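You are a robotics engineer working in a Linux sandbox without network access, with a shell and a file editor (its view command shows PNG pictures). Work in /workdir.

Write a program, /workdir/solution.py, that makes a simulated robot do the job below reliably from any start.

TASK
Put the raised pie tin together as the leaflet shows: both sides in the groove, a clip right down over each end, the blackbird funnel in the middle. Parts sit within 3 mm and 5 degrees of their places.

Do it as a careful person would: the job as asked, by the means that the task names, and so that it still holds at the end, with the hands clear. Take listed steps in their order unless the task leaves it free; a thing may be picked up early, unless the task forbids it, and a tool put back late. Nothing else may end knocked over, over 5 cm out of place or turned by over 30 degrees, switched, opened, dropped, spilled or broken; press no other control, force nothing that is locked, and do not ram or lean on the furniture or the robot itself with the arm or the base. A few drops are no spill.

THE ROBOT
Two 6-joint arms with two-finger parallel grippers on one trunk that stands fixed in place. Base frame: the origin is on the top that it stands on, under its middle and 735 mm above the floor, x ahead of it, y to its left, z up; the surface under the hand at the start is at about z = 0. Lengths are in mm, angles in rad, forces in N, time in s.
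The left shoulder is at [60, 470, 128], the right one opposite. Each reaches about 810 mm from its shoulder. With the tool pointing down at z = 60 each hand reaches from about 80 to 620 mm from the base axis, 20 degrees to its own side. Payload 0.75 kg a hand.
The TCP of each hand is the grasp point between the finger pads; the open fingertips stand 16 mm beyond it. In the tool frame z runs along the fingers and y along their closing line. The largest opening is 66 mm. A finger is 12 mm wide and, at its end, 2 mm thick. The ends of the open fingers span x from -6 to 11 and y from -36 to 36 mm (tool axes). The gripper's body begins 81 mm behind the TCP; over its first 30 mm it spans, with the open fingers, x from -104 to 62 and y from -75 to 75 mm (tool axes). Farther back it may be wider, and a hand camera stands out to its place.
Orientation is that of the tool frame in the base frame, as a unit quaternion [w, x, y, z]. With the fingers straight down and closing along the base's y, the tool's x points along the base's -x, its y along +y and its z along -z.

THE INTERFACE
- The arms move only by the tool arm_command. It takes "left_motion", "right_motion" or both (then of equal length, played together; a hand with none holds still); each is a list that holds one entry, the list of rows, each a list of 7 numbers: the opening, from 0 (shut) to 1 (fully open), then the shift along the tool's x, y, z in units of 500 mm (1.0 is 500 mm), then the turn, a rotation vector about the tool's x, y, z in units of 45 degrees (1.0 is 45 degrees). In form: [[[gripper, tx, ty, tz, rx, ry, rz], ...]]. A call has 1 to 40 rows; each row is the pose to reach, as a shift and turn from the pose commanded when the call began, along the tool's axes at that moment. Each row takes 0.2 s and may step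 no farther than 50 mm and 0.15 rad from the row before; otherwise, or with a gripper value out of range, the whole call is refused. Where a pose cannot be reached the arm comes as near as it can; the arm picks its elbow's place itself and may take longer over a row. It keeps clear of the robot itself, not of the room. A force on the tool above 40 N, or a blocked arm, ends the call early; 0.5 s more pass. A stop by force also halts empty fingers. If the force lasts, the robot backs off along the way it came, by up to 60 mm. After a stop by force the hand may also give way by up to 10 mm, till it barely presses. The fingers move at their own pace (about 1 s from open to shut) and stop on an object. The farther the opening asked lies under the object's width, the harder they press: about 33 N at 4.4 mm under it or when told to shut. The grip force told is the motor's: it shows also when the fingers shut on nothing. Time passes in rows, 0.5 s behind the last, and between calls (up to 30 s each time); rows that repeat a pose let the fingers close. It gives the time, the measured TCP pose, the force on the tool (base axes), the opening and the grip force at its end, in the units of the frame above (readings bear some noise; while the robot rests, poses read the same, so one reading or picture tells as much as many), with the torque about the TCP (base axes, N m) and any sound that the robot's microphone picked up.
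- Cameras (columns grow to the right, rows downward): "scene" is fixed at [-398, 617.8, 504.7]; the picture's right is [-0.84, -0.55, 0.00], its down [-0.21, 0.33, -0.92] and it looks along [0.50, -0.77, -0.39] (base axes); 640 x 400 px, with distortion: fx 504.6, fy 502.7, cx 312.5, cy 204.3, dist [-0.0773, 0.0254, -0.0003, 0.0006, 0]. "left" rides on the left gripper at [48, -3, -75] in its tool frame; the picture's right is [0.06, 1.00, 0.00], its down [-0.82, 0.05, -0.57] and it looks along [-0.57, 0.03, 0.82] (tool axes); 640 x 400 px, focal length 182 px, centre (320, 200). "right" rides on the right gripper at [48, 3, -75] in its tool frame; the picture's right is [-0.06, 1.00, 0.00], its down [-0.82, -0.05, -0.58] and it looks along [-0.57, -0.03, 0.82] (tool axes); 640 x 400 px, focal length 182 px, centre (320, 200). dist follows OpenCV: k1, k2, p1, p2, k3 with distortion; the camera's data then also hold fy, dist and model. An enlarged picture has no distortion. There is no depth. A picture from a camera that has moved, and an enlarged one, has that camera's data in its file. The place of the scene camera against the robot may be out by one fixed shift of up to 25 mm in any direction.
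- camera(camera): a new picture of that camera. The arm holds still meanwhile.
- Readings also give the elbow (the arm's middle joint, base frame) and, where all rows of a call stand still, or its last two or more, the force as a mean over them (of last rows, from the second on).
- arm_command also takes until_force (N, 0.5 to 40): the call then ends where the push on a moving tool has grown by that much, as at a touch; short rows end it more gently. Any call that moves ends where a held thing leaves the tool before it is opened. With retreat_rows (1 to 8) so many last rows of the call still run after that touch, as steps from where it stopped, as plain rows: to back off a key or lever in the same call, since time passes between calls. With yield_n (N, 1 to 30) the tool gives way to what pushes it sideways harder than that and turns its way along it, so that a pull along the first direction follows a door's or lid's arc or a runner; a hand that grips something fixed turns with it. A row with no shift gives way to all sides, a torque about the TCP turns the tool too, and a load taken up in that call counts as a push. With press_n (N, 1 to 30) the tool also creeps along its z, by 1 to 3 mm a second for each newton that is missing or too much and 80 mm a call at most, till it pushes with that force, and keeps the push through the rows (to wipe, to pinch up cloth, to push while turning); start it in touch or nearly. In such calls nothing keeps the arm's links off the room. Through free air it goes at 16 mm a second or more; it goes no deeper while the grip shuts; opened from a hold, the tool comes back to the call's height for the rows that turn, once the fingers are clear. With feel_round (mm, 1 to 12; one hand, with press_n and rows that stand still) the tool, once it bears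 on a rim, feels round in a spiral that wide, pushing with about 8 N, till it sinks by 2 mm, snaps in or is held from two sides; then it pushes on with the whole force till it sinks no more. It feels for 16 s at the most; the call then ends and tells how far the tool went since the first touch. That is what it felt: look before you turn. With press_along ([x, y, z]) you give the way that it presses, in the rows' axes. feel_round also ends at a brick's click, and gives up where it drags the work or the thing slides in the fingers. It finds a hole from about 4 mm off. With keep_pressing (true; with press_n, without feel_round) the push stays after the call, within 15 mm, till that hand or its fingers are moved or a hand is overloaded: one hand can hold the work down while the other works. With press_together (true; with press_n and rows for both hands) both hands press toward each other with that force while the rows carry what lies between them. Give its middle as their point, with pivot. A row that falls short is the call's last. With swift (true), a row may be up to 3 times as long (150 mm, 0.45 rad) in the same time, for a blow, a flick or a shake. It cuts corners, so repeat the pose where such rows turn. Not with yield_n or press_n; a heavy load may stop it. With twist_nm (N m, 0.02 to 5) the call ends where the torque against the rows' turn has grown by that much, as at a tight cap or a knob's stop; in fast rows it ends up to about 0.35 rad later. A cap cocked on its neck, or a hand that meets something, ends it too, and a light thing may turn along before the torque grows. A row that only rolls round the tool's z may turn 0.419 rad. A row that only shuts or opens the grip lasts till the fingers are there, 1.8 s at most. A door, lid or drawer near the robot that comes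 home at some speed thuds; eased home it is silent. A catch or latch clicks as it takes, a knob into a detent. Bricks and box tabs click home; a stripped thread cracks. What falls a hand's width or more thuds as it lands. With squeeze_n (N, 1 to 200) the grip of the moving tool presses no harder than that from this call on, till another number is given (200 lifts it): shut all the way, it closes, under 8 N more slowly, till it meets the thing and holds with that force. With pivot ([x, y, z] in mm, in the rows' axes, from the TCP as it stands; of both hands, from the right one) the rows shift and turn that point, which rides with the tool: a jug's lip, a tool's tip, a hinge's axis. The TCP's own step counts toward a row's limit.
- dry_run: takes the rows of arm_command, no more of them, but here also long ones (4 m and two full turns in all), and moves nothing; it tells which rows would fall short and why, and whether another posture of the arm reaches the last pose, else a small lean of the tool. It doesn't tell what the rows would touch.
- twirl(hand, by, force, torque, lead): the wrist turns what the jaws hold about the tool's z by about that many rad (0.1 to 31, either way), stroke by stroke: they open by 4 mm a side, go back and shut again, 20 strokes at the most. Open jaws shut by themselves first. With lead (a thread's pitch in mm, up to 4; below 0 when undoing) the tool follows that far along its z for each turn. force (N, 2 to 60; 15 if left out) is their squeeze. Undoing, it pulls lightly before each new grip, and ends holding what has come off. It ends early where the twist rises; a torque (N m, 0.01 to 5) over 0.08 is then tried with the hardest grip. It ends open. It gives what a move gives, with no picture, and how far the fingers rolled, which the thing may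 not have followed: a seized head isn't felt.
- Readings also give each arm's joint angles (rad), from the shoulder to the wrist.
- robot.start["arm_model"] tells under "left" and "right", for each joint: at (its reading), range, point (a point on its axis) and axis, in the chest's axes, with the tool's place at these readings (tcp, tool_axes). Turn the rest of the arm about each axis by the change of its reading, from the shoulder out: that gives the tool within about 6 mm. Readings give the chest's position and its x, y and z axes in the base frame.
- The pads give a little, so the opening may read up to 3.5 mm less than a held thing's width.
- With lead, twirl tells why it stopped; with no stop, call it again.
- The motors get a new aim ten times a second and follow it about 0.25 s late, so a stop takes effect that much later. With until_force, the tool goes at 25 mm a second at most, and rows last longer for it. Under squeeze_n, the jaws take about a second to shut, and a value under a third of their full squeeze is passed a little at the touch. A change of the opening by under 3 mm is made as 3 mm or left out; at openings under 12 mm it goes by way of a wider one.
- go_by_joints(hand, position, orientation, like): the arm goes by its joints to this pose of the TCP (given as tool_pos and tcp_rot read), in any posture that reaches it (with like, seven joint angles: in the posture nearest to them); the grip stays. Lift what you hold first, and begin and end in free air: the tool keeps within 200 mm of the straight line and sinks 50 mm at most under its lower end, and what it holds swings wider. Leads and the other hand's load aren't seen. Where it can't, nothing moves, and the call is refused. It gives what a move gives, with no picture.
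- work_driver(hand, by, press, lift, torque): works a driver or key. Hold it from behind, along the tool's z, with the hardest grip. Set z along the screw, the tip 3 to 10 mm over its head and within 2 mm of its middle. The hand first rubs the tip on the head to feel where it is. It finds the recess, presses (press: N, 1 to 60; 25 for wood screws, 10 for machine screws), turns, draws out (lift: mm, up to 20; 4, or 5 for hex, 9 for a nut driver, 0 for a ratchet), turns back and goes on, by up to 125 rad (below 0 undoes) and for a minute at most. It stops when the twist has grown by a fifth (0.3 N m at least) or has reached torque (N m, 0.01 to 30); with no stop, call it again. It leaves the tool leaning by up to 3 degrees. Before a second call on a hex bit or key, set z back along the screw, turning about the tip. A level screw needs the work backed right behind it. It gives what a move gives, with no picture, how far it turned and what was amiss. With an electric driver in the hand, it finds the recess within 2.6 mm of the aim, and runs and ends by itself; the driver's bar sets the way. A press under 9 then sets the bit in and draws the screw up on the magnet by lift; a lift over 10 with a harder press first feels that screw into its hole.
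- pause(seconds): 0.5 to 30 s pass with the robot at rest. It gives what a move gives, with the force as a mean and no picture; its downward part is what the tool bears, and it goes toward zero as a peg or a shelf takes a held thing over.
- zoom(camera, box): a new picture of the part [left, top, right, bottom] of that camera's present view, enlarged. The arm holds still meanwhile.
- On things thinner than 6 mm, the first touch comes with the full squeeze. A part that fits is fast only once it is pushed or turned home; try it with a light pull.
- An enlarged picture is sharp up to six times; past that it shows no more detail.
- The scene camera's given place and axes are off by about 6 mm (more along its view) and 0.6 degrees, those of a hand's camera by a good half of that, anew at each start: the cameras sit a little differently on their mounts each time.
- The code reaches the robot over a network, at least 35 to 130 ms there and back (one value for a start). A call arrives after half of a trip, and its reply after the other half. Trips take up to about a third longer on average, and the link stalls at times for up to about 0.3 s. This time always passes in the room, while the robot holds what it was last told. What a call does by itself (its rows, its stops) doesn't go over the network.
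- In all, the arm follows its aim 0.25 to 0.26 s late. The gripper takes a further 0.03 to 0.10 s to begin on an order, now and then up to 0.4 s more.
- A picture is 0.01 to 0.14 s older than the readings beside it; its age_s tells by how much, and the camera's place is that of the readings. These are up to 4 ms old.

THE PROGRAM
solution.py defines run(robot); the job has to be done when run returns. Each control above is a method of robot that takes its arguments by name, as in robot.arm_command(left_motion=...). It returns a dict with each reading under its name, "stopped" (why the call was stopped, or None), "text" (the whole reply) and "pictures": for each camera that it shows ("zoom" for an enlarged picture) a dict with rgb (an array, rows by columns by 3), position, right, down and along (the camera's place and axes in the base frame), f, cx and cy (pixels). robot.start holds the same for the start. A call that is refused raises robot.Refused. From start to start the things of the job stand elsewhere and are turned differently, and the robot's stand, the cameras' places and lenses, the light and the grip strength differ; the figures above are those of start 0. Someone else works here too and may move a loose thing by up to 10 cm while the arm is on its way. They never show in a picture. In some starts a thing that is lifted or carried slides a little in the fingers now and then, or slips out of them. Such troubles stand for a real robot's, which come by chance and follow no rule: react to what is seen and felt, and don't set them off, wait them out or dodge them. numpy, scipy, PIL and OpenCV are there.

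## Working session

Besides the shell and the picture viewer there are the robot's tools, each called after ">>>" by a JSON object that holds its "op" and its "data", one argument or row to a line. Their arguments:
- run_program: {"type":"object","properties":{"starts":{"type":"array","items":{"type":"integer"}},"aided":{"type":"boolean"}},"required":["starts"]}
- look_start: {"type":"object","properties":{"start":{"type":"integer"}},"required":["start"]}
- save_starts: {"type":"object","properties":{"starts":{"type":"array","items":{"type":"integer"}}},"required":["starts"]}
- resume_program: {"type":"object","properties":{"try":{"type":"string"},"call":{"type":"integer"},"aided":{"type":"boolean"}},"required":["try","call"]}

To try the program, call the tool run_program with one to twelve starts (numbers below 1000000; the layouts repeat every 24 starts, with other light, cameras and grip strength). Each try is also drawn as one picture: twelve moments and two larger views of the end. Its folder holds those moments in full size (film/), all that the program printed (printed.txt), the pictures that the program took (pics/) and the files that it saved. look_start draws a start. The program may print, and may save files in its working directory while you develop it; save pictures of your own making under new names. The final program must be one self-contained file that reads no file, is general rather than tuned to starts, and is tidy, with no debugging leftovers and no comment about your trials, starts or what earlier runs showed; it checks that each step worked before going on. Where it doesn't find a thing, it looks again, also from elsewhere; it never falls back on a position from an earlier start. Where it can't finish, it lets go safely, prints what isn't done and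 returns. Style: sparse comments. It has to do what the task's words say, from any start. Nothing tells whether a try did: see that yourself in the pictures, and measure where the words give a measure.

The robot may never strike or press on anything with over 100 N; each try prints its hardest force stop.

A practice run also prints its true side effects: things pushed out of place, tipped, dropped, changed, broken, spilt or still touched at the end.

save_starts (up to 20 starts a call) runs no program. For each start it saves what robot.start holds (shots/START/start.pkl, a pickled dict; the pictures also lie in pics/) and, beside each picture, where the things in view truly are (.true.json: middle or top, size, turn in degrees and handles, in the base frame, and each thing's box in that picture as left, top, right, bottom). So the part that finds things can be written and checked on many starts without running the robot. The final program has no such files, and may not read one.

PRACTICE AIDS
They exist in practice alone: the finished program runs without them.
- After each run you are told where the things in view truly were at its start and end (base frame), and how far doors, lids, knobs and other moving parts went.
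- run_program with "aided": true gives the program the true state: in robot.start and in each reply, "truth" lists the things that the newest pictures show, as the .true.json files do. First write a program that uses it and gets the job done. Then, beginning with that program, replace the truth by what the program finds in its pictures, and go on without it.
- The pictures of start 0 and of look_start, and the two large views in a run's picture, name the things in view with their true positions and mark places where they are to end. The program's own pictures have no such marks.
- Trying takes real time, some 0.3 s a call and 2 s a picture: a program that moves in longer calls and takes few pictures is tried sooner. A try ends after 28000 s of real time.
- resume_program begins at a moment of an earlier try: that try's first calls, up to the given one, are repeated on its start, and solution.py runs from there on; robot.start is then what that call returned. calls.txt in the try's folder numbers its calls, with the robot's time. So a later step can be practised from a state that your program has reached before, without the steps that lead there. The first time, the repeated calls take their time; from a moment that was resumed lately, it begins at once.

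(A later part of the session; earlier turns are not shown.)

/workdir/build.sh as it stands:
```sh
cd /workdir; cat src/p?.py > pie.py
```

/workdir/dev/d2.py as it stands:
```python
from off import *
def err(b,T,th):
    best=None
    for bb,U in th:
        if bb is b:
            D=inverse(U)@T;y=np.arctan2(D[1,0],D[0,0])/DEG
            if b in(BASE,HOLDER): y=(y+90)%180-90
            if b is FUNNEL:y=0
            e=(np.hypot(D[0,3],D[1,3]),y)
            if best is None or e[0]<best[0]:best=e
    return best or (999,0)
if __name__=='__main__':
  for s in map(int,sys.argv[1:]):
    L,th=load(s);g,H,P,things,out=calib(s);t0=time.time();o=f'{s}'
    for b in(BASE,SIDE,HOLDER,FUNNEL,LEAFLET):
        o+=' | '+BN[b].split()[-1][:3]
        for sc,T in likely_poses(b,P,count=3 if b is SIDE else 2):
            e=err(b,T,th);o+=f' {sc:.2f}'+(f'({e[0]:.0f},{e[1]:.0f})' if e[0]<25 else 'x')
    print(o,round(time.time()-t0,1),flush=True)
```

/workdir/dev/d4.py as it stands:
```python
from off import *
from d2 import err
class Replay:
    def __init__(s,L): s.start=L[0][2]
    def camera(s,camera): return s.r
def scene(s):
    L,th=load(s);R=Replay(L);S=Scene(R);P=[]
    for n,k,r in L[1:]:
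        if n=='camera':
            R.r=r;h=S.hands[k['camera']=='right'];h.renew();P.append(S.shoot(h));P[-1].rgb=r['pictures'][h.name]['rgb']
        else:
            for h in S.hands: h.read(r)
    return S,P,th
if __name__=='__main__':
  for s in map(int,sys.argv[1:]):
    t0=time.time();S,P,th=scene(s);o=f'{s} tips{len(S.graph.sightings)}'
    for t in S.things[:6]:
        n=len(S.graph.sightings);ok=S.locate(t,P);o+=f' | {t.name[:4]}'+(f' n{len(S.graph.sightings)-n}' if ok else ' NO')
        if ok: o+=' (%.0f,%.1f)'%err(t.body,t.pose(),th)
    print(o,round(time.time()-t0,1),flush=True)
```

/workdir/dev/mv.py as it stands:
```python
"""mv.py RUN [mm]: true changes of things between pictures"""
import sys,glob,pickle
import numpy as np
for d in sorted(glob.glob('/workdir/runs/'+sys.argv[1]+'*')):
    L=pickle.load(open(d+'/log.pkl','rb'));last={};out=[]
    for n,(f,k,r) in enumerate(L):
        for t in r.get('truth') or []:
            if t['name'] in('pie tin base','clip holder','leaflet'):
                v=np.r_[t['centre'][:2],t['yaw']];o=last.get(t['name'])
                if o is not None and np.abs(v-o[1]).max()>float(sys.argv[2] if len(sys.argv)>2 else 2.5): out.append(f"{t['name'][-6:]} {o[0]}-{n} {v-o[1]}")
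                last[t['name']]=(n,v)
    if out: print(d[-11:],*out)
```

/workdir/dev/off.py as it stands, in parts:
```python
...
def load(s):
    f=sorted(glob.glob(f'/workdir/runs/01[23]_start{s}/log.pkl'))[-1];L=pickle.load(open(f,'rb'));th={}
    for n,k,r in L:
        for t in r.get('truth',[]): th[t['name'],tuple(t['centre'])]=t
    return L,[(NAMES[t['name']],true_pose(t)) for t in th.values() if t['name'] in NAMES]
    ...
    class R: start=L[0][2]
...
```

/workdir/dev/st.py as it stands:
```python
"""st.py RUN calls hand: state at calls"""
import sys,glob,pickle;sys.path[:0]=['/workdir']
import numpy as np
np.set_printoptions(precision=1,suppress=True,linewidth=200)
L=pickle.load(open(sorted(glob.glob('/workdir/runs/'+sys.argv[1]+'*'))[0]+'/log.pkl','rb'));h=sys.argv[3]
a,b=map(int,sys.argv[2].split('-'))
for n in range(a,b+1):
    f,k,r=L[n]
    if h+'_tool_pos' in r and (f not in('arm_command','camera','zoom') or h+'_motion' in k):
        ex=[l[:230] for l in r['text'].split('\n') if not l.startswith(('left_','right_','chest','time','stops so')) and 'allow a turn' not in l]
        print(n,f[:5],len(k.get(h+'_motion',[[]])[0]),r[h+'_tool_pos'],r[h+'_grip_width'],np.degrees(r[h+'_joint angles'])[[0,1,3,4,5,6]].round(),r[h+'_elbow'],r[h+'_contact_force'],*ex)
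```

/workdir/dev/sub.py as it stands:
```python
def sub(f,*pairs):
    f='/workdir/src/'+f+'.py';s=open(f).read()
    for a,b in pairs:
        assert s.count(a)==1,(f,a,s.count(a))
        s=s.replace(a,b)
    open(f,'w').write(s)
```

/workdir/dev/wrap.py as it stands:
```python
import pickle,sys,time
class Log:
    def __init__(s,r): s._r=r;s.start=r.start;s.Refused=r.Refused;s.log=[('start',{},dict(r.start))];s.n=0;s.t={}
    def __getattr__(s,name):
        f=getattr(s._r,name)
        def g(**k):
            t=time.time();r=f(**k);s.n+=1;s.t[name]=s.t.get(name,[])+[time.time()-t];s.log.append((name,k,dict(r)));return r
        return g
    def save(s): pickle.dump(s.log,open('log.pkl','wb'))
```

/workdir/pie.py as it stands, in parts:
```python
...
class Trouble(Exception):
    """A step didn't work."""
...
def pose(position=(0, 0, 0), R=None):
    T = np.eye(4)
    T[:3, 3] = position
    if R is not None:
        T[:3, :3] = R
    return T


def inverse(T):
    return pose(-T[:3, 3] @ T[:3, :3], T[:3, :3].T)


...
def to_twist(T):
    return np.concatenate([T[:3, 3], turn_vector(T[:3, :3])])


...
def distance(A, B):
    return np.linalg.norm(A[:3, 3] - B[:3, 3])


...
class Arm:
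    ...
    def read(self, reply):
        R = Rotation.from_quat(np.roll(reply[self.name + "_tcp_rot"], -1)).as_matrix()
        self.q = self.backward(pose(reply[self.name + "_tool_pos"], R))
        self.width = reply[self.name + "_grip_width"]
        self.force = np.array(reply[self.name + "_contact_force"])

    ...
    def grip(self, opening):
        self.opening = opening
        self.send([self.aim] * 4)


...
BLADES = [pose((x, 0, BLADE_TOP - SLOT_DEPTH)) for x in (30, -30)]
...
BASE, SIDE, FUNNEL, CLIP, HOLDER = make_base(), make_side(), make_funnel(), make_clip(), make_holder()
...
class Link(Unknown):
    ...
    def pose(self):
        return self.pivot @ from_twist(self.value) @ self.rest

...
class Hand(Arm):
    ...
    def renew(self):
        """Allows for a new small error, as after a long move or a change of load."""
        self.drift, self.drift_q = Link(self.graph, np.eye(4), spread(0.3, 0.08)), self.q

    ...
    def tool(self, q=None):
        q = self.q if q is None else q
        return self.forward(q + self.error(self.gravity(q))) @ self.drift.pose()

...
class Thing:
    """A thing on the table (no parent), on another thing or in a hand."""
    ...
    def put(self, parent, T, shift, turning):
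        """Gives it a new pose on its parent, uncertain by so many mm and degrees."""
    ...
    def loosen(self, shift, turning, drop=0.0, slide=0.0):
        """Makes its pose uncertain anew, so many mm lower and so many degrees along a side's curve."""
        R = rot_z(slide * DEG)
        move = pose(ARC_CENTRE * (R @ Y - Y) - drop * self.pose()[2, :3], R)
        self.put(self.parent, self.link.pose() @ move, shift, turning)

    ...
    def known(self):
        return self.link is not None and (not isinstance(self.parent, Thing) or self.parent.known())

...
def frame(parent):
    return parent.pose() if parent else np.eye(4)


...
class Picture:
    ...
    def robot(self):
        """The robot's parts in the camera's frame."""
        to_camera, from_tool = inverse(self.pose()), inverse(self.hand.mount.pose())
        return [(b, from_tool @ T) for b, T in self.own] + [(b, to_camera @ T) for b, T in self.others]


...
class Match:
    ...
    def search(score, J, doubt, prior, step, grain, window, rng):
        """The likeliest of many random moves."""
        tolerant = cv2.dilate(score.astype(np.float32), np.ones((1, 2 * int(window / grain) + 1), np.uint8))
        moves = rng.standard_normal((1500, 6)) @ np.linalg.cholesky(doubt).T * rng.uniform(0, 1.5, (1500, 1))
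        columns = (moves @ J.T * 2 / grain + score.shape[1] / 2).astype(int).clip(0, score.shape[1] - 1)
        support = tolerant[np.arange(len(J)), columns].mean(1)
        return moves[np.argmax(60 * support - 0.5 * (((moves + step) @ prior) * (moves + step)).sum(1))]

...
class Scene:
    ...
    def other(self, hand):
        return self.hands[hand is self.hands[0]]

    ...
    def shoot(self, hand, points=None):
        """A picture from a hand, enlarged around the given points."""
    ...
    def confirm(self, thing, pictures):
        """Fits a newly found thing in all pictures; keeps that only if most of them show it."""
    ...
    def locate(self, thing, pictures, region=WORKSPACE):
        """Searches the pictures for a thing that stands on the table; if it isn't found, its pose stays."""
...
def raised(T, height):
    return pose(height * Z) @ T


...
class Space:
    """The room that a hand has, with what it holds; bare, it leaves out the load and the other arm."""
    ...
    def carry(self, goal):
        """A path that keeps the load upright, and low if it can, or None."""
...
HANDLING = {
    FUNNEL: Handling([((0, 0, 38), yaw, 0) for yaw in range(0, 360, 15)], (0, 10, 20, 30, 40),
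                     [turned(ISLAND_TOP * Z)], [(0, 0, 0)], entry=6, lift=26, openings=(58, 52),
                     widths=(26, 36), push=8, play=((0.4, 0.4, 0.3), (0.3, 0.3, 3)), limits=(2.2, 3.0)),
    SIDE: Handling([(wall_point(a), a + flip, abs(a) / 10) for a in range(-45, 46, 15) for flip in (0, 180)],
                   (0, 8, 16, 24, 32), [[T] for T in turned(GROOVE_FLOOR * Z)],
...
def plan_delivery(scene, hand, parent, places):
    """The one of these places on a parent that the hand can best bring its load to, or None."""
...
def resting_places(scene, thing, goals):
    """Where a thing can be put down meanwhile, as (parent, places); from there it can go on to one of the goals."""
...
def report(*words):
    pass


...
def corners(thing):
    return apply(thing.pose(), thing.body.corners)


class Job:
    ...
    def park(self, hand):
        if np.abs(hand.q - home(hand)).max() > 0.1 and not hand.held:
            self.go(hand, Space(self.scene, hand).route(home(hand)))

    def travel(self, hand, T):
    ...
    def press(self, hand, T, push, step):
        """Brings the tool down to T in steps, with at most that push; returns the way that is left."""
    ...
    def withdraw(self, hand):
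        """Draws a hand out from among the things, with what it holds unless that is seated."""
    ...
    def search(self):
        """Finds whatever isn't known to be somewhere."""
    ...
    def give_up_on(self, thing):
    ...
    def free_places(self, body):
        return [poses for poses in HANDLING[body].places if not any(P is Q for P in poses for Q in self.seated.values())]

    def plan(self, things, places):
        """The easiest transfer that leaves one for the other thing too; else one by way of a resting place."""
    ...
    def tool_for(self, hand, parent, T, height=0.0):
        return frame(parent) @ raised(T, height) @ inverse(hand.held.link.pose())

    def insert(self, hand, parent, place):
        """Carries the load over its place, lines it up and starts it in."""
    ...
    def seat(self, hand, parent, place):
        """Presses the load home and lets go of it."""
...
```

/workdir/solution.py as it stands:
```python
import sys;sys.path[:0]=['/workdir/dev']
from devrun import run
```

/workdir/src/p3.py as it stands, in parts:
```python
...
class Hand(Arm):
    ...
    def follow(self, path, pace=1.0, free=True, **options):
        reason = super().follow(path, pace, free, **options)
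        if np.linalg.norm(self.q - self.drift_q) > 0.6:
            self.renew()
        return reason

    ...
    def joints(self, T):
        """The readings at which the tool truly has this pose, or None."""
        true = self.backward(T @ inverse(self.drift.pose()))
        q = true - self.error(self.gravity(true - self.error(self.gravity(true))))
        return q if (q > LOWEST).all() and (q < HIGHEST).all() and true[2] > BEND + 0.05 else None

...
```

```bash
cd /workdir && cat > /tmp/e.py <<'EOF'
import sys; sys.path.insert(0,'/workdir/dev')
from sub import sub
sub('p8',('''                raise Trouble(f"the {thing.name} isn't in front of the fingers")
''','''                self.give_up_on(thing)
'''),
('''            if (place := plan_delivery(scene, hand, parent, poses)) is not None:
                self.insert(hand, parent, place)
                return self.seat(hand, parent, place)
        raise Trouble(f"there is nowhere to put the {thing.name}")
''','''            place = plan_delivery(scene, hand, parent, poses)
            if place is not None and parent:
                self.insert(hand, parent, place)
                return self.seat(hand, parent, place)
            if place is not None:
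                self.travel(hand, self.tool_for(hand, None, place, HANDLING[thing.body].hover))
                return self.set_down(hand)
        raise Trouble(f"there is nowhere to put the {thing.name}")

    def set_down(self, hand):
        """Lowers the load till something bears it and lets go; it has to be found anew."""
        thing = hand.held
        self.press(hand, raised(hand.tool(), -corners(thing)[:, 2].min() - 8), 8, 3)
        hand.grip(HANDLING[thing.body].release)
        hand.held = thing.parent = thing.link = None
        self.withdraw(hand)
'''),
('''        thing, origin = hand.held, parent or hand
''','''        thing, origin = hand.held, parent
'''),
('''        report('   deliver', parent and parent.name''','''        report('   deliver', parent.name'''),
('''inverse(frame(parent) @ place) @ thing.pose(), np.zeros(3))''','''inverse(parent.pose() @ place) @ thing.pose(), np.zeros(3))'''),
('''        if parent:
            parent.loosen(1.5, 1.0)
''','''        parent.loosen(1.5, 1.0)
'''),
('''        thing, handling = hand.held, HANDLING[hand.held.body]
        T = inverse(frame(parent) @ place)''','''        thing, handling = hand.held, HANDLING[hand.held.body]
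        T = inverse(parent.pose() @ place)'''),
('''                self.press(hand, raised(hand.tool(), -corners(hand.held)[:, 2].min()), 10, 6)
                hand.grip(HANDLING[hand.held.body].release)
                self.withdraw(hand)
''','''                self.set_down(hand)
'''),
('''        for _ in range(25):
            miss = T[:3, 3]''','''        for _ in range(25 + int(distance(hand.tool(), T) / step)):
            miss = T[:3, 3]'''),
('''                    thing.put(scene.holder, thing.last, (1, 0.4, 0.3), 0.7)
''','''                    thing.put(scene.holder, thing.last, (1, 0.4, 0.3), 0.7)
                elif scene.holder.known() and scene.base.known():
                    self.find_clip(thing, pictures)
'''),
('''    def look(self, hand, things''','''    def find_clip(self, clip, pictures):
        """Looks for a lost clip on the free blades of the holder and on the free ends of the tin."""
        scene = self.scene
        for parent, poses in [*resting_places(scene, clip, []), *((scene.base, poses) for poses in self.free_places(CLIP))]:
            for height in (0, 15, 30):
                clip.put(parent, raised(poses[0], height), (3, 1, 5), 3)
                if scene.confirm(clip, pictures):
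                    if parent is scene.base:
                        self.seated[clip] = poses[0]
                    return
        clip.parent = clip.link = None

    def look(self, hand, things'''))
EOF
python /tmp/e.py && sh build.sh && cat > dev/d24.py <<'EOF'
from off import *
import pie
from d4 import Replay
for s in map(int,sys.argv[1:]):
    L,th=load(s);R=Replay(L);J=Job(R);S=J.scene;P=[]
    for n,k,r in L[1:]:
        if n=='camera':
            R.r=r;h=S.hands[k['camera']=='right'];h.renew();P.append(S.shoot(h))
        else:
            for h in S.hands: h.read(r)
    for t in S.things[:6]: S.locate(t,P)
    o=str(s)
    for c in S.clips:
        J.find_clip(c,P);o+=f' {c.parent and c.parent.name} {c.link and to_twist(c.link.pose())[:3].round()}'
    x=Thing('clip',CLIP,S.graph);S.things.append(x);J.find_clip(x,P);print(o,x.parent)
EOF
cd dev && for a in "24 25 26 27 28 29" "30 31 32 33 34 35" "36 37 38 39 40 41" "42 43 44 45 46 47"; do OPENBLAS_NUM_THREADS=1 python d24.py $a & done; wait; nproc
```

```text
24 clip holder [31. -0. 16.] clip holder [-29.   0.  15.] None
25 clip holder [31.  0. 16.] clip holder [-30.   0.  18.] None
26 clip holder [29. -0. 16.] clip holder [-31.  -1.  16.] None
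27 clip holder [30. -1. 18.] clip holder [-30.  -0.  15.] None
28 clip holder [29. -0. 17.] clip holder [-31.  -1.  15.] None
29 clip holder [30.  0. 17.] clip holder [-30.   1.  17.] None
30 clip holder [30.  1. 16.] clip holder [-29.  -0.  22.] None
31 clip holder [30.  0. 15.] clip holder [-30.   0.  14.] None
32 clip holder [30.  2. 16.] clip holder [-32.   2.  16.] None
33 clip holder [28.  1. 16.] clip holder [-31.   1.  17.] None
34 clip holder [30.  0. 16.] clip holder [-29.   1.  16.] None
35 clip holder [30.  1. 15.] clip holder [-30.   1.  17.] None
36 clip holder [30.  0. 14.] clip holder [-31.   1.  14.] None
37 clip holder [30.  0. 15.] clip holder [-31.   1.  15.] None
38 clip holder [30. -0. 14.] clip holder [-31.   0.  15.] None
39 clip holder [30.  0. 17.] clip holder [-30.   0.  16.] None
40 clip holder [31.  0. 16.] clip holder [-29.  -0.  16.] None
41 clip holder [29. -0. 16.] clip holder [-31.   0.  15.] None
42 clip holder [30.  1. 16.] clip holder [-31.   1.  17.] None
43 clip holder [29. -0. 16.] clip holder [-30.  -0.  16.] None
44 clip holder [30.  0. 15.] clip holder [-29.  -1.  19.] None
45 clip holder [30.  0. 16.] clip holder [-30.  -1.  22.] None
46 clip holder [30.  1. 16.] clip holder [-31.   1.  15.] None
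47 clip holder [30.  0. 16.] clip holder [-30.   0.  16.] None
2
```

```bash
cd /workdir && cat > /tmp/e.py <<'EOF'
import sys; sys.path.insert(0,'/workdir/dev')
from sub import sub
sub('p8',('''                elif thing.last is None and scene.holder.known():
                    thing.last = BLADES[scene.clips.index(thing)]
                    thing.put(scene.holder, thing.last, (1, 0.4, 0.3), 0.7)
''',''),
('''            for height in (0, 15, 30):
                clip.put(parent, raised(poses[0], height), (3, 1, 5), 3)
''','''            for height, play in ((0, 0.5), (8, 5), (22, 5)):
                clip.put(parent, raised(poses[0], height), (1 + play / 2, 0.5, play), 0.5 + play / 2)
'''),('for a lost clip on','for a clip on'))
EOF
python /tmp/e.py && sh build.sh && cd dev && (for a in "24 25 26 27 28 29 30 31 32 33 34 35" "36 37 38 39 40 41 42 43 44 45 46 47"; do OPENBLAS_NUM_THREADS=1 python d24.py $a & done; wait) | awk '{printf "%s ", $0; if(NR%3==0) print ""}' | sed 's/clip holder//g; s/  */ /g'; cd ..; for d in $(grep -l "slipped out" runs/02*/trace.txt runs/019*/trace.txt); do echo $d $(grep -B6 -A4 -m1 "slipped out" $d | grep -e lifted -e TROUBLE -e staged | cut -c1-30); done
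```

```text
24 [30. 0. 16.] [-30. 0. 16.] None 25 [31. 0. 16.] [-30. 0. 16.] None 26 [29. -0. 16.] [-31. -0. 16.] None 
27 [30. -1. 16.] [-30. -0. 16.] None 28 [29. -0. 16.] [-31. -0. 16.] None 29 [30. 0. 16.] [-30. 0. 16.] None 
30 [29. 1. 16.] [-29. 0. 16.] None 31 [30. -0. 16.] [-30. 0. 16.] None 32 [31. 1. 16.] [-31. 1. 16.] None 
33 [28. 0. 16.] [-31. 0. 16.] None 34 [30. 0. 16.] [-29. 0. 16.] None 35 [31. 0. 16.] [-30. 0. 16.] None 
36 [29. 0. 16.] [-31. 0. 16.] None 37 [30. 0. 16.] [-30. 0. 16.] None 38 [30. -0. 16.] [-31. -0. 16.] None 
39 [31. 0. 16.] [-30. 0. 16.] None 40 [31. 0. 16.] [-29. -0. 16.] None 41 [29. -0. 16.] [-31. 0. 16.] None 
42 [30. 0. 16.] [-30. 0. 16.] None 43 [29. -0. 16.] [-30. -0. 16.] None 44 [30. -0. 16.] [-30. -0. 16.] None 
45 [30. 0. 16.] [-29. 0. 16.] None 46 [30. 1. 16.] [-31. 1. 16.] None 47 [30. 0. 16.] [-30. 0. 16.] None 
runs/021_start49/trace.txt 52 TROUBLE the funnel isn't w 56 TROUBLE the funnel slipped 99 TROUBLE can't find the fun
runs/022_start50/trace.txt 79 lifted 2.9 [ 1.2 0.3 81 TROUBLE the side isn't whe 84 TROUBLE the side slipped o
runs/023_start71/trace.txt 128 lifted 2.8 [ 3.6 0.4 131 TROUBLE the side slipped o
runs/023_start79/trace.txt 70 lifted 3.0 [ 1. -0.7 74 TROUBLE the side slipped o
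runs/023_start81/trace.txt 155 lifted 2.7 [ 2.7 -0.7 158 TROUBLE the side slipped o
runs/024_start90/trace.txt 138 lifted 2.9 [3.8 1. 1.1 142 TROUBLE the side slipped o
```

```bash
cd /workdir && cat > dev/exp_drop.py <<'EOF'
"""Opens the grip during one carry, to practise the recovery. PLAN: start -> (kind, nth carry of it, share of the way)"""
import os,re,sys,json;sys.path[:0]=['/workdir/dev']
import devrun,pie,numpy as np
PLAN={int(k):v for k,v in json.load(open('/workdir/dev/plan.json')).items()}
def run(robot):
    key=[round(v,1) for v in robot.start['left_tool_pos']]
    m=re.search(r'start(\d+)',os.getcwd())
    if not m: print(os.getcwd());return
    kind,nth,share=PLAN[int(m.group(1))];state={'n':0}
    tr=pie.Job.travel
    def travel(job,hand,T):
        if hand.held and hand.held.name==kind:
            state['n']+=1
            if state['n']==nth:
                if share<0: job.misses=3;raise pie.Trouble('exp: put it down')
                job.park(job.scene.other(hand));path=pie.Space(job.scene,hand).carry(hand.joints(T));k=int(np.clip(share*len(path),1,len(path)-2))
                hand.follow(path[:k],.7);hand.opening=hand.width+8;pie.report('exp: drop at',hand.held.pose()[:3,3].round());hand.follow(path[k:k+2],.7);hand.grip(0)
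                raise pie.Trouble('exp: dropped')
        return tr(job,hand,T)
    pie.Job.travel=travel
    try: devrun.run(robot)
    finally: pie.Job.travel=tr
EOF
cat > dev/plan.json <<'EOF'
{"200":["funnel",1,0.3],"201":["funnel",1,0.6],"202":["funnel",1,0.85],"203":["funnel",1,1.0],
"204":["side",1,0.8],"205":["side",1,1.0],"206":["side",2,0.9],"207":["side",2,1.0],
"208":["clip",1,0.2],"209":["clip",1,0.6],"210":["clip",1,1.0],"211":["side",1,-1]}
EOF
printf "import sys;sys.path[:0]=['/workdir/dev']\nfrom exp_drop import run\n" > solution.py
```

```text
(no output)
```

>>> {"op": "run_program", "data": {
  "starts": [200],
  "aided": true
}}

```text
start 200: the program ran to its end; ended at 854 s after 425 calls; force stops 0; side effects: none; picture: runs/025_start200/film.png
truly, at the start (base frame, mm): pie tin base middle [174.0, -47.0, 9.0], turned -174.0 degrees; fluted tin side middle [178.0, -282.0, 38.0], turned 88.0 degrees; fluted tin side middle [105.0, 301.0, 38.0], turned -165.0 degrees; copper clip middle [228.0, 116.0, 50.0], turned 102.0 degrees; copper clip middle [216.0, 175.0, 50.0], turned 102.0 degrees; blackbird pie funnel middle [317.0, -231.0, 46.0], turned -104.0 degrees; clip holder middle [222.0, 146.0, 33.0], turned 102.0 degrees
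truly, at the end (base frame, mm): pie tin base middle [202.0, 8.0, 9.0], turned -175.0 degrees; fluted tin side middle [205.0, -17.0, 42.0], turned -175.0 degrees; fluted tin side middle [201.0, 32.0, 42.0], turned 5.0 degrees; copper clip middle [292.0, 16.0, 63.0], turned 6.0 degrees; copper clip middle [112.0, -1.0, 63.0], turned -175.0 degrees; blackbird pie funnel middle [203.0, 8.0, 57.0], turned 4.0 degrees; clip holder middle [222.0, 146.0, 33.0], turned 101.0 degrees
the funnel: exp: dropped
the funnel: the base isn't where it was
```

```bash
cd /workdir && sed 's/   */ /g; s/ [a-z]*\( holder\)\?:None//g' runs/025_start200/trace.txt | awk '$1=="err"{if(p)print;next}{p=($1+0>=28 && $1+0<=112)}p' | grep -v -e ' down' -e sigma | cut -c1-130 | head -50; python dev/mv.py 025_start200
```

```text
 29 look right 410 funnel:True fu119/147s2
 err funnel[ 0.2 0.2 -0. -0. ]t0
 31 look right 182 funnel:True fu99/147s2 fu91/147s1
 err funnel[ 0.4 0.1 -0. -0.1]t0
 32 settle 1 [[0.1, 0.2, 0.4]]
 33 gripped 31.5 [-0.1 -0.1 0.7 0. 0. -0. ]
 35 look right 182 funnel:True fu69/114s1 fu65/117s1
 err funnel[ 0.5 0.9 0.6 -1.1]t0
 35 lifted 31.5 [ 0.1 0.1 -1.9 -0.3 -1.3 0.2]
 35 deliver base [ 0. 0. 11.]
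 36 exp: drop at [ 292. -169. 31.]
 38 TROUBLE exp: dropped
 57 searched [-704. 600.] 8 [('leaflet', False), ('funnel', True)]
 57 funnel right [ 0. 0. 38.] 0 base
 60 reviewed si53/131s2 si96/140s4 si93/140s4 si56/142s1 si57/140s1 si56/117s0
 61 funnel right [ 0. 0. 38.] 0 base fu125/149s2
 63 reviewed si26/49s3 si10/40s0 si10/48s0 si10/58s0 fu91/145s1 fu99/145s1
 64 look right 780 funnel:True fu120/142s2
 err funnel[ 0. -0.3 -0. 0.5]t0
 68 look right 608 funnel:True fu124/151s2
 err funnel[ 0. -0.3 -0. 0.6]t0
 70 look right 408 funnel:True fu120/151s2 fu113/153s1
 err funnel[ 0.1 -0.3 -0. 0.4]t0
 72 look right 182 funnel:True fu108/144s2 fu108/144s1
 err funnel[ 0.3 -0.2 -0. 0.4]t0
 73 settle 1 [[-0.9, -0.5, 0.3]]
 74 gripped 31.5 [-0.8 0.6 0.5 0. 0. -0. ]
 76 look right 182 funnel:True fu70/110s1 fu72/112s1
 err funnel[0.3 0.3 0.6 0.3]t0
 76 lifted 31.5 [-0.5 0.2 -1.7 -0.3 -1.1 0.2]
 76 deliver base [ 0. 0. 11.]
 81 look right 182 base:False funnel:True fu69/126s4 fu76/129s1 fu83/129s1 fu75/130s2 fu34/133s3 fu14/111s3
 err funnel[-0. 1.1 2.6 2.3]t2 base[-28.6 -51.6 -0.5 1.2]t0
 83 look left 615 base:False funnel:True fu72/124s1 fu80/123s1 fu76/122s2 fu25/143s1 fu16/141s2 fu85/132s2
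 err funnel[ 0.4 0.7 0.1 -3.4]t2 base[-28.8 -51.5 -0.5 1.2]t0
 83 TROUBLE the base isn't where it was
 90 searched [-704. 600.] 3 [('base', True), ('leaflet', False)]
 90 deliver base [ 0. 0. 11.]
 95 look right 182 base:True funnel:True fu90/135s1 fu86/131s0
 err funnel[-0.7 0.5 -0.1 -3.6]t1 base[-0.1 1.4 -0.5 0.3]t0
 97 look left 605 base:True funnel:True fu66/112s1 fu73/118s1
 err funnel[-0.7 -0.2 -0.7 -3.4]t1 base[ 0. 1.5 -0.5 0.5]t0
 97 staged 31.5 [-0.1 -0.1 0.2 0.4 -0.2 -0.2]
 99 look right 182 base:True funnel:True fu103/135s1 fu99/130s0
 err funnel[-0. 1. -0.1 -3.2]t1 base[ 0. 1.6 -0.5 0.5]t0
100 settle 1 [[-0.1, -0.0, -0.5]]
106 pressed 0.4 [-0.4 -0.4 -0.3 -0.2 0.1 0.3]
112 look right 698 funnel:True fu95/136s1 fu100/135s1
 err funnel[-0.6 -0. 0. -0. ]t0
25_start200 n base 37-38 [28. 53. -1.]
```

>>> {"op": "run_program", "data": {
  "starts": [201,202,203,204,205,206,207,208,209,210,211],
  "aided": true
}}

```text
start 201: the program ran to its end; ended at 669 s after 332 calls; force stops 0; side effects: none; picture: runs/026_start201/film.png
truly, at the start (base frame, mm): pie tin base middle [228.0, -79.0, 9.0], turned 162.0 degrees; fluted tin side middle [138.0, 211.0, 38.0], turned -93.0 degrees; fluted tin side middle [316.0, -317.0, 38.0], turned 113.0 degrees; copper clip middle [66.0, -236.0, 50.0], turned -124.0 degrees; copper clip middle [32.0, -286.0, 50.0], turned -124.0 degrees; blackbird pie funnel middle [90.0, 73.0, 46.0], turned 0.0 degrees; clip holder middle [49.0, -261.0, 33.0], turned -124.0 degrees
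truly, at the end (base frame, mm): pie tin base middle [228.0, -79.0, 9.0], turned 162.0 degrees; fluted tin side middle [138.0, 211.0, 38.0], turned -93.0 degrees; fluted tin side middle [316.0, -317.0, 38.0], turned 113.0 degrees; copper clip middle [66.0, -236.0, 50.0], turned -124.0 degrees; copper clip middle [32.0, -286.0, 50.0], turned -124.0 degrees; blackbird pie funnel middle [228.0, 97.0, 16.0], turned -4.0 degrees; clip holder middle [49.0, -261.0, 33.0], turned -124.0 degrees
the funnel: exp: dropped
the funnel: can't find the funnel
the funnel: can't find the funnel
the funnel: can't find the funnel
the funnel: can't find the funnel
the funnel: can't find the funnel
the funnel: can't find the funnel
Not done: the funnel, the first side, the second side, the first clip, the second clip

start 202: the program ran to its end; ended at 813 s after 395 calls; force stops 0; side effects: none; picture: runs/026_start202/film.png
truly, at the start (base frame, mm): pie tin base middle [219.0, 49.0, 9.0], turned 73.0 degrees; fluted tin side middle [354.0, 312.0, 38.0], turned -13.0 degrees; fluted tin side middle [288.0, -298.0, 38.0], turned 74.0 degrees; copper clip middle [154.0, -188.0, 50.0], turned -83.0 degrees; copper clip middle [161.0, -247.0, 50.0], turned -83.0 degrees; clip holder middle [157.0, -217.0, 33.0], turned -83.0 degrees
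truly, at the end (base frame, mm): pie tin base middle [215.0, 23.0, 9.0], turned 73.0 degrees; fluted tin side middle [239.0, 15.0, 42.0], turned -107.0 degrees; fluted tin side middle [192.0, 30.0, 42.0], turned 73.0 degrees; copper clip middle [189.0, -63.0, 63.0], turned -107.0 degrees; copper clip middle [242.0, 109.0, 63.0], turned 74.0 degrees; blackbird pie funnel middle [215.0, 23.0, 57.0], turned 73.0 degrees; clip holder middle [157.0, -217.0, 33.0], turned -83.0 degrees
the funnel: exp: dropped
the funnel: the funnel hangs too low

start 203: the program ran to its end; ended at 529 s after 231 calls; force stops 0; side effects: none; picture: runs/026_start203/film.png
truly, at the start (base frame, mm): pie tin base middle [209.0, -28.0, 9.0], turned -56.0 degrees; fluted tin side middle [179.0, 253.0, 38.0], turned 175.0 degrees; fluted tin side middle [290.0, -343.0, 38.0], turned 3.0 degrees; copper clip middle [109.0, -201.0, 50.0], turned -66.0 degrees; copper clip middle [134.0, -256.0, 50.0], turned -66.0 degrees; blackbird pie funnel middle [36.0, 151.0, 46.0], turned -105.0 degrees; clip holder middle [122.0, -228.0, 33.0], turned -66.0 degrees; leaflet middle [471.0, -62.0, 133.0], turned -91.0 degrees
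truly, at the end (base frame, mm): pie tin base middle [209.0, -28.0, 9.0], turned -56.0 degrees; fluted tin side middle [179.0, 253.0, 38.0], turned 175.0 degrees; fluted tin side middle [290.0, -343.0, 38.0], turned 3.0 degrees; copper clip middle [109.0, -201.0, 50.0], turned -66.0 degrees; copper clip middle [134.0, -256.0, 50.0], turned -66.0 degrees; blackbird pie funnel middle [245.0, 67.0, 18.0], turned -21.0 degrees; clip holder middle [122.0, -228.0, 33.0], turned -66.0 degrees
the funnel: exp: dropped
the funnel: can't find the funnel
the funnel: can't find the funnel
the funnel: can't find the funnel
the funnel: no hand can move the funnel
the funnel: no hand can move the funnel
the funnel: no hand can move the funnel
Not done: the funnel, the first side, the second side, the first clip, the second clip

start 204: the program ran to its end; ended at 744 s after 363 calls; force stops 0; side effects: none; picture: runs/026_start204/film.png
truly, at the start (base frame, mm): pie tin base middle [181.0, 20.0, 9.0], turned -81.0 degrees; fluted tin side middle [143.0, 311.0, 38.0], turned 64.0 degrees; fluted tin side middle [270.0, -203.0, 38.0], turned -175.0 degrees; copper clip middle [31.0, -119.0, 50.0], turned -90.0 degrees; copper clip middle [31.0, -179.0, 50.0], turned -90.0 degrees; blackbird pie funnel middle [13.0, 228.0, 46.0], turned 2.0 degrees; leaflet middle [439.0, 144.0, 133.0], turned -96.0 degrees
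truly, at the end (base frame, mm): pie tin base middle [181.0, 20.0, 9.0], turned -81.0 degrees; fluted tin side middle [143.0, 311.0, 38.0], turned 64.0 degrees; fluted tin side middle [151.0, -51.0, 39.0], turned 132.0 degrees; copper clip middle [31.0, -119.0, 50.0], turned -90.0 degrees; copper clip middle [31.0, -179.0, 50.0], turned -90.0 degrees; blackbird pie funnel middle [181.0, 20.0, 57.0], turned 100.0 degrees; leaflet middle [439.0, 144.0, 133.0], turned -96.0 degrees; clip holder middle [31.0, -149.0, 33.0], turned -90.0 degrees
the first side: exp: dropped
the first side: can't find the side
the first side: can't find the side
the first side: can't find the side
the first side: can't find the side
the first side: can't find the side
the first side: can't find the side
Not done: the first side, the second side, the first clip, the second clip

start 205: the program ran to its end; ended at 735 s after 356 calls; force stops 0; side effects: none; picture: runs/026_start205/film.png
truly, at the start (base frame, mm): pie tin base middle [187.0, -70.0, 9.0], turned -77.0 degrees; fluted tin side middle [264.0, 299.0, 38.0], turned 170.0 degrees; fluted tin side middle [250.0, -319.0, 38.0], turned -98.0 degrees; copper clip middle [105.0, -253.0, 50.0], turned -88.0 degrees; copper clip middle [107.0, -312.0, 50.0], turned -88.0 degrees; blackbird pie funnel middle [57.0, 89.0, 46.0], turned -71.0 degrees; leaflet middle [472.0, -125.0, 133.0], turned -93.0 degrees; clip holder middle [106.0, -283.0, 33.0], turned -88.0 degrees
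truly, at the end (base frame, mm): pie tin base middle [187.0, -71.0, 9.0], turned -77.0 degrees; fluted tin side middle [264.0, 299.0, 38.0], turned 170.0 degrees; fluted tin side middle [300.0, -74.0, 25.0], turned -68.0 degrees; copper clip middle [105.0, -253.0, 50.0], turned -88.0 degrees; copper clip middle [107.0, -312.0, 50.0], turned -88.0 degrees; blackbird pie funnel middle [187.0, -71.0, 57.0], turned -78.0 degrees; clip holder middle [106.0, -283.0, 33.0], turned -88.0 degrees; leaflet middle [472.0, -125.0, 133.0], turned -93.0 degrees
the first side: exp: dropped
the first side: can't find the side
the first side: can't find the side
the first side: can't find the side
the first side: can't find the side
the first side: can't find the side
the first side: can't find the side
Not done: the first side, the second side, the first clip, the second clip

start 206: the program ran to its end; ended at 908 s after 427 calls; force stops 0; side effects: none; picture: runs/026_start206/film.png
truly, at the start (base frame, mm): pie tin base middle [229.0, -86.0, 9.0], turned -100.0 degrees; fluted tin side middle [238.0, 274.0, 38.0], turned -12.0 degrees; fluted tin side middle [401.0, -360.0, 38.0], turned -18.0 degrees; copper clip middle [40.0, -189.0, 50.0], turned -116.0 degrees; copper clip middle [14.0, -243.0, 50.0], turned -116.0 degrees; blackbird pie funnel middle [224.0, 131.0, 46.0], turned 157.0 degrees; clip holder middle [27.0, -216.0, 33.0], turned -116.0 degrees; leaflet middle [457.0, -48.0, 133.0], turned -97.0 degrees
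truly, at the end (base frame, mm): pie tin base middle [230.0, -89.0, 9.0], turned -100.0 degrees; fluted tin side middle [205.0, -84.0, 42.0], turned 79.0 degrees; fluted tin side middle [310.0, -151.0, 27.0], turned -103.0 degrees; copper clip middle [40.0, -189.0, 50.0], turned -116.0 degrees; copper clip middle [14.0, -243.0, 50.0], turned -116.0 degrees; blackbird pie funnel middle [230.0, -90.0, 57.0], turned 79.0 degrees; clip holder middle [27.0, -216.0, 33.0], turned -116.0 degrees
the second side: exp: dropped
the second side: can't find the side
the second side: can't find the side
the second side: can't find the side
the second side: can't find the side
the second side: can't find the side
the second side: can't find the side
Not done: the second side, the first clip, the second clip

start 207: the program ran to its end; ended at 777 s after 390 calls; force stops 0; side effects: none; picture: runs/026_start207/film.png
truly, at the start (base frame, mm): pie tin base middle [179.0, 4.0, 9.0], turned 85.0 degrees; fluted tin side middle [338.0, 322.0, 38.0], turned -14.0 degrees; fluted tin side middle [258.0, -249.0, 38.0], turned -97.0 degrees; copper clip middle [95.0, -202.0, 50.0], turned -114.0 degrees; copper clip middle [71.0, -257.0, 50.0], turned -114.0 degrees; blackbird pie funnel middle [173.0, 187.0, 46.0], turned 103.0 degrees; clip holder middle [83.0, -229.0, 33.0], turned -114.0 degrees; leaflet middle [483.0, -93.0, 133.0], turned -76.0 degrees
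truly, at the end (base frame, mm): pie tin base middle [179.0, 5.0, 9.0], turned 85.0 degrees; fluted tin side middle [203.0, 3.0, 42.0], turned -95.0 degrees; fluted tin side middle [154.0, 7.0, 42.0], turned 85.0 degrees; copper clip middle [186.0, 95.0, 63.0], turned -95.0 degrees; copper clip middle [171.0, -85.0, 63.0], turned -94.0 degrees; blackbird pie funnel middle [179.0, 5.0, 57.0], turned 85.0 degrees; clip holder middle [83.0, -230.0, 33.0], turned -114.0 degrees; leaflet middle [483.0, -93.0, 133.0], turned -76.0 degrees
the second side: exp: dropped

start 208: the program ran to its end; ended at 1085 s after 456 calls; force stops 0; side effects: none; picture: runs/026_start208/film.png
truly, at the start (base frame, mm): pie tin base middle [191.0, -46.0, 9.0], turned 100.0 degrees; fluted tin side middle [234.0, 306.0, 38.0], turned 101.0 degrees; fluted tin side middle [235.0, -363.0, 38.0], turned 163.0 degrees; copper clip middle [30.0, -221.0, 50.0], turned -79.0 degrees; copper clip middle [42.0, -280.0, 50.0], turned -79.0 degrees; blackbird pie funnel middle [-20.0, 177.0, 46.0], turned -146.0 degrees; clip holder middle [36.0, -251.0, 33.0], turned -79.0 degrees
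truly, at the end (base frame, mm): pie tin base middle [192.0, -49.0, 9.0], turned 100.0 degrees; fluted tin side middle [168.0, -53.0, 42.0], turned 100.0 degrees; fluted tin side middle [217.0, -44.0, 42.0], turned -80.0 degrees; copper clip middle [31.0, -221.0, 50.0], turned -79.0 degrees; copper clip middle [75.0, -265.0, 34.0], turned -82.0 degrees; blackbird pie funnel middle [192.0, -49.0, 57.0], turned -80.0 degrees; clip holder middle [36.0, -251.0, 33.0], turned -79.0 degrees
the first clip: exp: dropped
the first clip: can't find the clip
the first clip: can't find the clip
the first clip: can't find the clip
the first clip: can't find the clip
the first clip: can't find the clip
the first clip: can't find the clip
Not done: the first clip, the second clip

start 209: the program ran to its end; ended at 1025 s after 432 calls; force stops 0; side effects: none; picture: runs/026_start209/film.png
truly, at the start (base frame, mm): pie tin base middle [253.0, 63.0, 9.0], turned 88.0 degrees; fluted tin side middle [333.0, 355.0, 38.0], turned 47.0 degrees; fluted tin side middle [283.0, -281.0, 38.0], turned -100.0 degrees; copper clip middle [124.0, -118.0, 50.0], turned -64.0 degrees; copper clip middle [150.0, -172.0, 50.0], turned -64.0 degrees; blackbird pie funnel middle [158.0, 238.0, 46.0], turned 21.0 degrees; leaflet middle [495.0, -67.0, 133.0], turned -103.0 degrees; clip holder middle [137.0, -145.0, 33.0], turned -64.0 degrees
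truly, at the end (base frame, mm): pie tin base middle [254.0, 61.0, 9.0], turned 88.0 degrees; fluted tin side middle [229.0, 63.0, 42.0], turned 88.0 degrees; fluted tin side middle [279.0, 60.0, 42.0], turned -93.0 degrees; copper clip middle [124.0, -119.0, 50.0], turned -64.0 degrees; copper clip middle [184.0, -55.0, 5.0], turned 105.0 degrees; blackbird pie funnel middle [254.0, 61.0, 57.0], turned 87.0 degrees; clip holder middle [137.0, -146.0, 33.0], turned -64.0 degrees
the first clip: exp: dropped
the first clip: can't find the clip
the first clip: can't find the clip
the first clip: can't find the clip
the first clip: can't find the clip
the first clip: the clip holder isn't where it was
the first clip: the clip holder isn't where it was
Not done: the first clip, the second clip

start 210: the program ran to its end; ended at 1312 s after 597 calls; force stops 0; side effects: none; picture: runs/026_start210/film.png
truly, at the start (base frame, mm): pie tin base middle [189.0, -15.0, 9.0], turned -102.0 degrees; fluted tin side middle [275.0, 274.0, 38.0], turned -106.0 degrees; fluted tin side middle [260.0, -335.0, 38.0], turned 110.0 degrees; copper clip middle [43.0, -165.0, 50.0], turned -77.0 degrees; copper clip middle [57.0, -224.0, 50.0], turned -77.0 degrees; blackbird pie funnel middle [96.0, 243.0, 46.0], turned -141.0 degrees; leaflet middle [500.0, 66.0, 133.0], turned -102.0 degrees
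truly, at the end (base frame, mm): pie tin base middle [189.0, -15.0, 9.0], turned -102.0 degrees; fluted tin side middle [165.0, -9.0, 42.0], turned 77.0 degrees; fluted tin side middle [213.0, -20.0, 42.0], turned -103.0 degrees; copper clip middle [209.0, -129.0, 7.0], turned 109.0 degrees; copper clip middle [170.0, -102.0, 63.0], turned -102.0 degrees; blackbird pie funnel middle [189.0, -15.0, 57.0], turned 76.0 degrees; clip holder middle [49.0, -195.0, 33.0], turned -78.0 degrees
the first clip: exp: dropped
the first clip: the clip holder isn't where it was
the first clip: the clip holder isn't where it was
the second clip: the clip holder isn't where it was
the second clip: can't find the clip holder
the second clip: can't find the clip holder
the second clip: can't find the clip holder
the second clip: can't find the clip holder
the second clip: can't find the clip holder
the second clip: can't find the clip holder
Not done: the second clip

start 211: the program ran to its end; ended at 652 s after 309 calls; force stops 0; side effects: none; picture: runs/026_start211/film.png
truly, at the start (base frame, mm): pie tin base middle [188.0, 49.0, 9.0], turned 15.0 degrees; fluted tin side middle [272.0, 196.0, 38.0], turned 7.0 degrees; fluted tin side middle [242.0, -255.0, 38.0], turned 111.0 degrees; copper clip middle [46.0, -132.0, 50.0], turned -87.0 degrees; copper clip middle [49.0, -192.0, 50.0], turned -87.0 degrees; blackbird pie funnel middle [50.0, 177.0, 46.0], turned -157.0 degrees
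truly, at the end (base frame, mm): pie tin base middle [188.0, 49.0, 9.0], turned 15.0 degrees; fluted tin side middle [272.0, 196.0, 38.0], turned 7.0 degrees; fluted tin side middle [224.0, -263.0, 25.0], turned -171.0 degrees; copper clip middle [46.0, -132.0, 50.0], turned -87.0 degrees; copper clip middle [49.0, -192.0, 50.0], turned -87.0 degrees; blackbird pie funnel middle [188.0, 48.0, 57.0], turned -165.0 degrees; clip holder middle [47.0, -162.0, 33.0], turned -87.0 degrees
the first side: exp: put it down
the first side: the side slipped out
the first side: can't find the side
the first side: can't find the side
the first side: can't find the side
the first side: can't find the side
the first side: can't find the side
Not done: the first side, the second side, the first clip, the second clip
```

```bash
cd /workdir && cat > dev/tr2.sh <<'EOF'
#!/bin/sh
# tr2.sh RUN from to: trace with errors
sed 's/   */ /g; s/ [a-z]*\( holder\)\?:None//g; s/clip holder/holder/; s/look //' /workdir/runs/$1*/trace.txt | awk -v a=$2 -v b=$3 '$1=="err"{if(p)print;next}{p=($1+0>=a && $1+0<=b)}p' | grep -v -e sigma | cut -c1-140
EOF
chmod +x dev/tr2.sh; grep -n -B8 -m1 "slipped" runs/026_start211/trace.txt | cut -c1-140; echo; grep -m1 -A28 "exp: drop at" runs/026_start210/trace.txt | grep -v -e sigma | sed 's/   */ /g; s/ [a-z]*\( holder\)\?:None//g' | cut -c1-150; grep "exp: drop at" runs/026*/trace.txt | cut -c10-80
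```

```text
52-    err side[-0.2 -1.9 -0.5 -0.5]t0
53- 70    settle 1 [[-0.3, -0.2, 0.0]]
54- 71    gripped 2.6 [ 0.1  0.3  0.  -0.  -0.   0. ]
55- 73    look right 182 side:True si15/15s2
56-    err side[ 0.2 -1.7 -2.  -1.7]t0
57- 73    lifted 2.6 [ 0.8 -0.9  0.5 -0.3 -0.3 -0.7]
58- 73    deliver base [0. 0. 4.]
59- 73 TROUBLE exp: put it down
60: 78 TROUBLE the side slipped out

179 exp: drop at [182. -91. 105.]
181 TROUBLE exp: dropped
198 searched [-700. 604.] 8 [('clip', True)] cl21/69s1 cl3/18s2 cl30/45s2 cl23/57s1 cl2/30s2 cl26/54s1
198 clip right [ 2. 0. 66.] -8 base
201 reviewed si15/23s2 si31/32s3 cl0/77s0 cl20/106s3 cl0/42s2 cl29/29s2
202 look right 919 clip holder:True clip:False cl27/27s1 cl0/77s0 cl21/89s3 cl5/66s2
 err clip[-19.2 62.1 0.1 -0.1]t0 clip holder[-4.7 0.7 0. -0.1]t0
204 look left 1084 clip holder:True clip:False cl37/55s3 cl36/55s2 cl0/91s0 cl8/114s1 cl1/29s2
 err clip[-19.2 61.9 0.1 -0.2]t0 clip holder[-4.7 0.4 0. -0.2]t0
206 look left 1084 clip holder:True clip:False cl65/67s3 cl3/95s0 cl7/84s1 cl13/98s2
 err clip[-19.2 62. 0.1 -0.2]t0 clip holder[-4.7 0.5 0. -0.2]t0
206 TROUBLE the clip holder isn't where it was
222 searched [-700. 604.] 8 [('clip holder', True)] cl36/47s1 cl28/30s1 cl59/59s2 cl36/48s1 cl28/30s1 cl36/48s1
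222 clip right [ 4. 0. 66.] 8 base
225 reviewed si23/31s2 si30/43s1 cl8/29s2 cl14/33s3 cl15/87s1 cl38/38s2
226 look right 1084 clip holder:True clip:False cl34/34s1 cl6/30s1 cl8/60s2 cl13/70s1
 err clip[-19.5 62.3 0.1 -0.3]t0 clip holder[-5.1 0.8 0. -0.3]t0
228 look left 1084 clip holder:True clip:False cl52/73s2 cl52/74s2 cl6/97s1 cl21/108s3 cl23/109s2
 err clip[-19.4 62.4 0.1 -0.3]t0 clip holder[-5.1 0.9 0. -0.3]t0
230 look left 1096 clip holder:True clip:False cl67/70s3 cl0/55s0 cl11/57s1 cl14/81s1
 err clip[-19.5 62.3 0.1 -0.3]t0 clip holder[-5.1 0.9 0. -0.3]t0
230 TROUBLE the clip holder isn't where it was
246 searched [-700. 604.] 8 [('clip holder', True)] cl35/47s1 cl29/31s1 cl58/58s1 cl35/47s1 cl29/31s1 cl35/47s1
start201/trace.txt: 37 exp: drop at [215.   3.  40.]
start202/trace.txt: 36 exp: drop at [224. 103.  42.]
start203/trace.txt: 38 exp: drop at [210.   8.  38.]
start204/trace.txt: 74 exp: drop at [161. -35.  38.]
start205/trace.txt: 75 exp: drop at [212. -99.  34.]
start206/trace.txt:134 exp: drop at [ 268. -149.   37.]
start207/trace.txt:126 exp: drop at [221.  38.  31.]
start208/trace.txt:171 exp: drop at [  77. -267.   84.]
start209/trace.txt:175 exp: drop at [ 204. -103.  100.]
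start210/trace.txt:179 exp: drop at [182. -91. 105.]
```

```bash
cd /workdir && python dev/st.py 026_start211 71-80 right | cut -c1-170; cat > /tmp/v.py <<'EOF'
import sys,glob,cv2,numpy as np
ims=[]
for s in sys.argv[2:]:
    f=sorted(glob.glob(f'/workdir/runs/{sys.argv[1]}_start{s}/film/*'));print(s,[x.split('/')[-1] for x in f][-3:])
    ims.append(cv2.resize(cv2.imread(f[-1]),(640,400)))
while len(ims)%3: ims.append(ims[0]*0)
cv2.imwrite('/tmp/m.png',np.vstack([np.hstack(ims[k:k+3]) for k in range(0,len(ims),3)]))
EOF
python /tmp/v.py 026 211 205 206 204 208 203
```

```text
71 arm_c 4 [220.3, -261.9, 70.4] 2.6 [ 58.  -7. 130.  -8.  61. 125.] [72.9, -450.1, 432.9] [1.6, 2.5, 4.2]
72 arm_c 9 [218.9, -263.8, 92.0] 2.6 [ 58.  -9. 128.  -8.  66. 125.] [65.1, -461.0, 434.1] [0.1, -0.4, -4.9]
74 arm_c 7 [217.9, -264.2, 106.4] 2.6 [ 58. -11. 126.  -7.  69. 125.] [62.1, -467.9, 434.2] [0.3, -0.3, -5.5]
75 arm_c 14 [220.8, -240.8, 104.1] 2.6 [ 61.  -9. 125.  -9.  65.  94.] [65.0, -461.1, 434.0] [-1.1, -3.5, -1.6]
76 arm_c 16 [232.8, -199.7, 104.2] 0.0 [ 62.  -5. 120.  -9.  60.  60.] [75.9, -439.0, 432.1] [0.1, 0.8, 0.0] stopped in row 10 (right hand): the held thing left the tool;
77 pause 0 [232.9, -199.7, 104.2] 0.0 [ 62.  -5. 120.  -9.  60.  60.] [75.9, -439.0, 432.1] [0.2, 0.4, -0.3]
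78 go_by 0 [234.1, -198.7, 104.5] 0.0 [ 62.  -5. 120.  -9.  60.  60.] [75.9, -439.0, 432.1] [0.8, 1.4, -0.4]
79 arm_c 5 [234.2, -198.6, 106.6] 0.0 [ 62.  -5. 120.  -9.  60.  60.] [75.9, -439.9, 431.9] [0.7, -0.5, -3.3]
80 arm_c 9 [229.6, -199.6, 144.1] 0.0 [ 63.  -8. 116.  -9.  68.  60.] [67.8, -455.0, 432.8] [0.4, -0.2, -3.6]
211 ['09_438s.png', '10_549s.png', '11_652s.png']
205 ['09_489s.png', '10_614s.png', '11_735s.png']
206 ['09_732s.png', '10_816s.png', '11_908s.png']
204 ['09_466s.png', '10_618s.png', '11_744s.png']
208 ['09_797s.png', '10_942s.png', '11_1085s.png']
203 ['09_371s.png', '10_439s.png', '11_529s.png']
```

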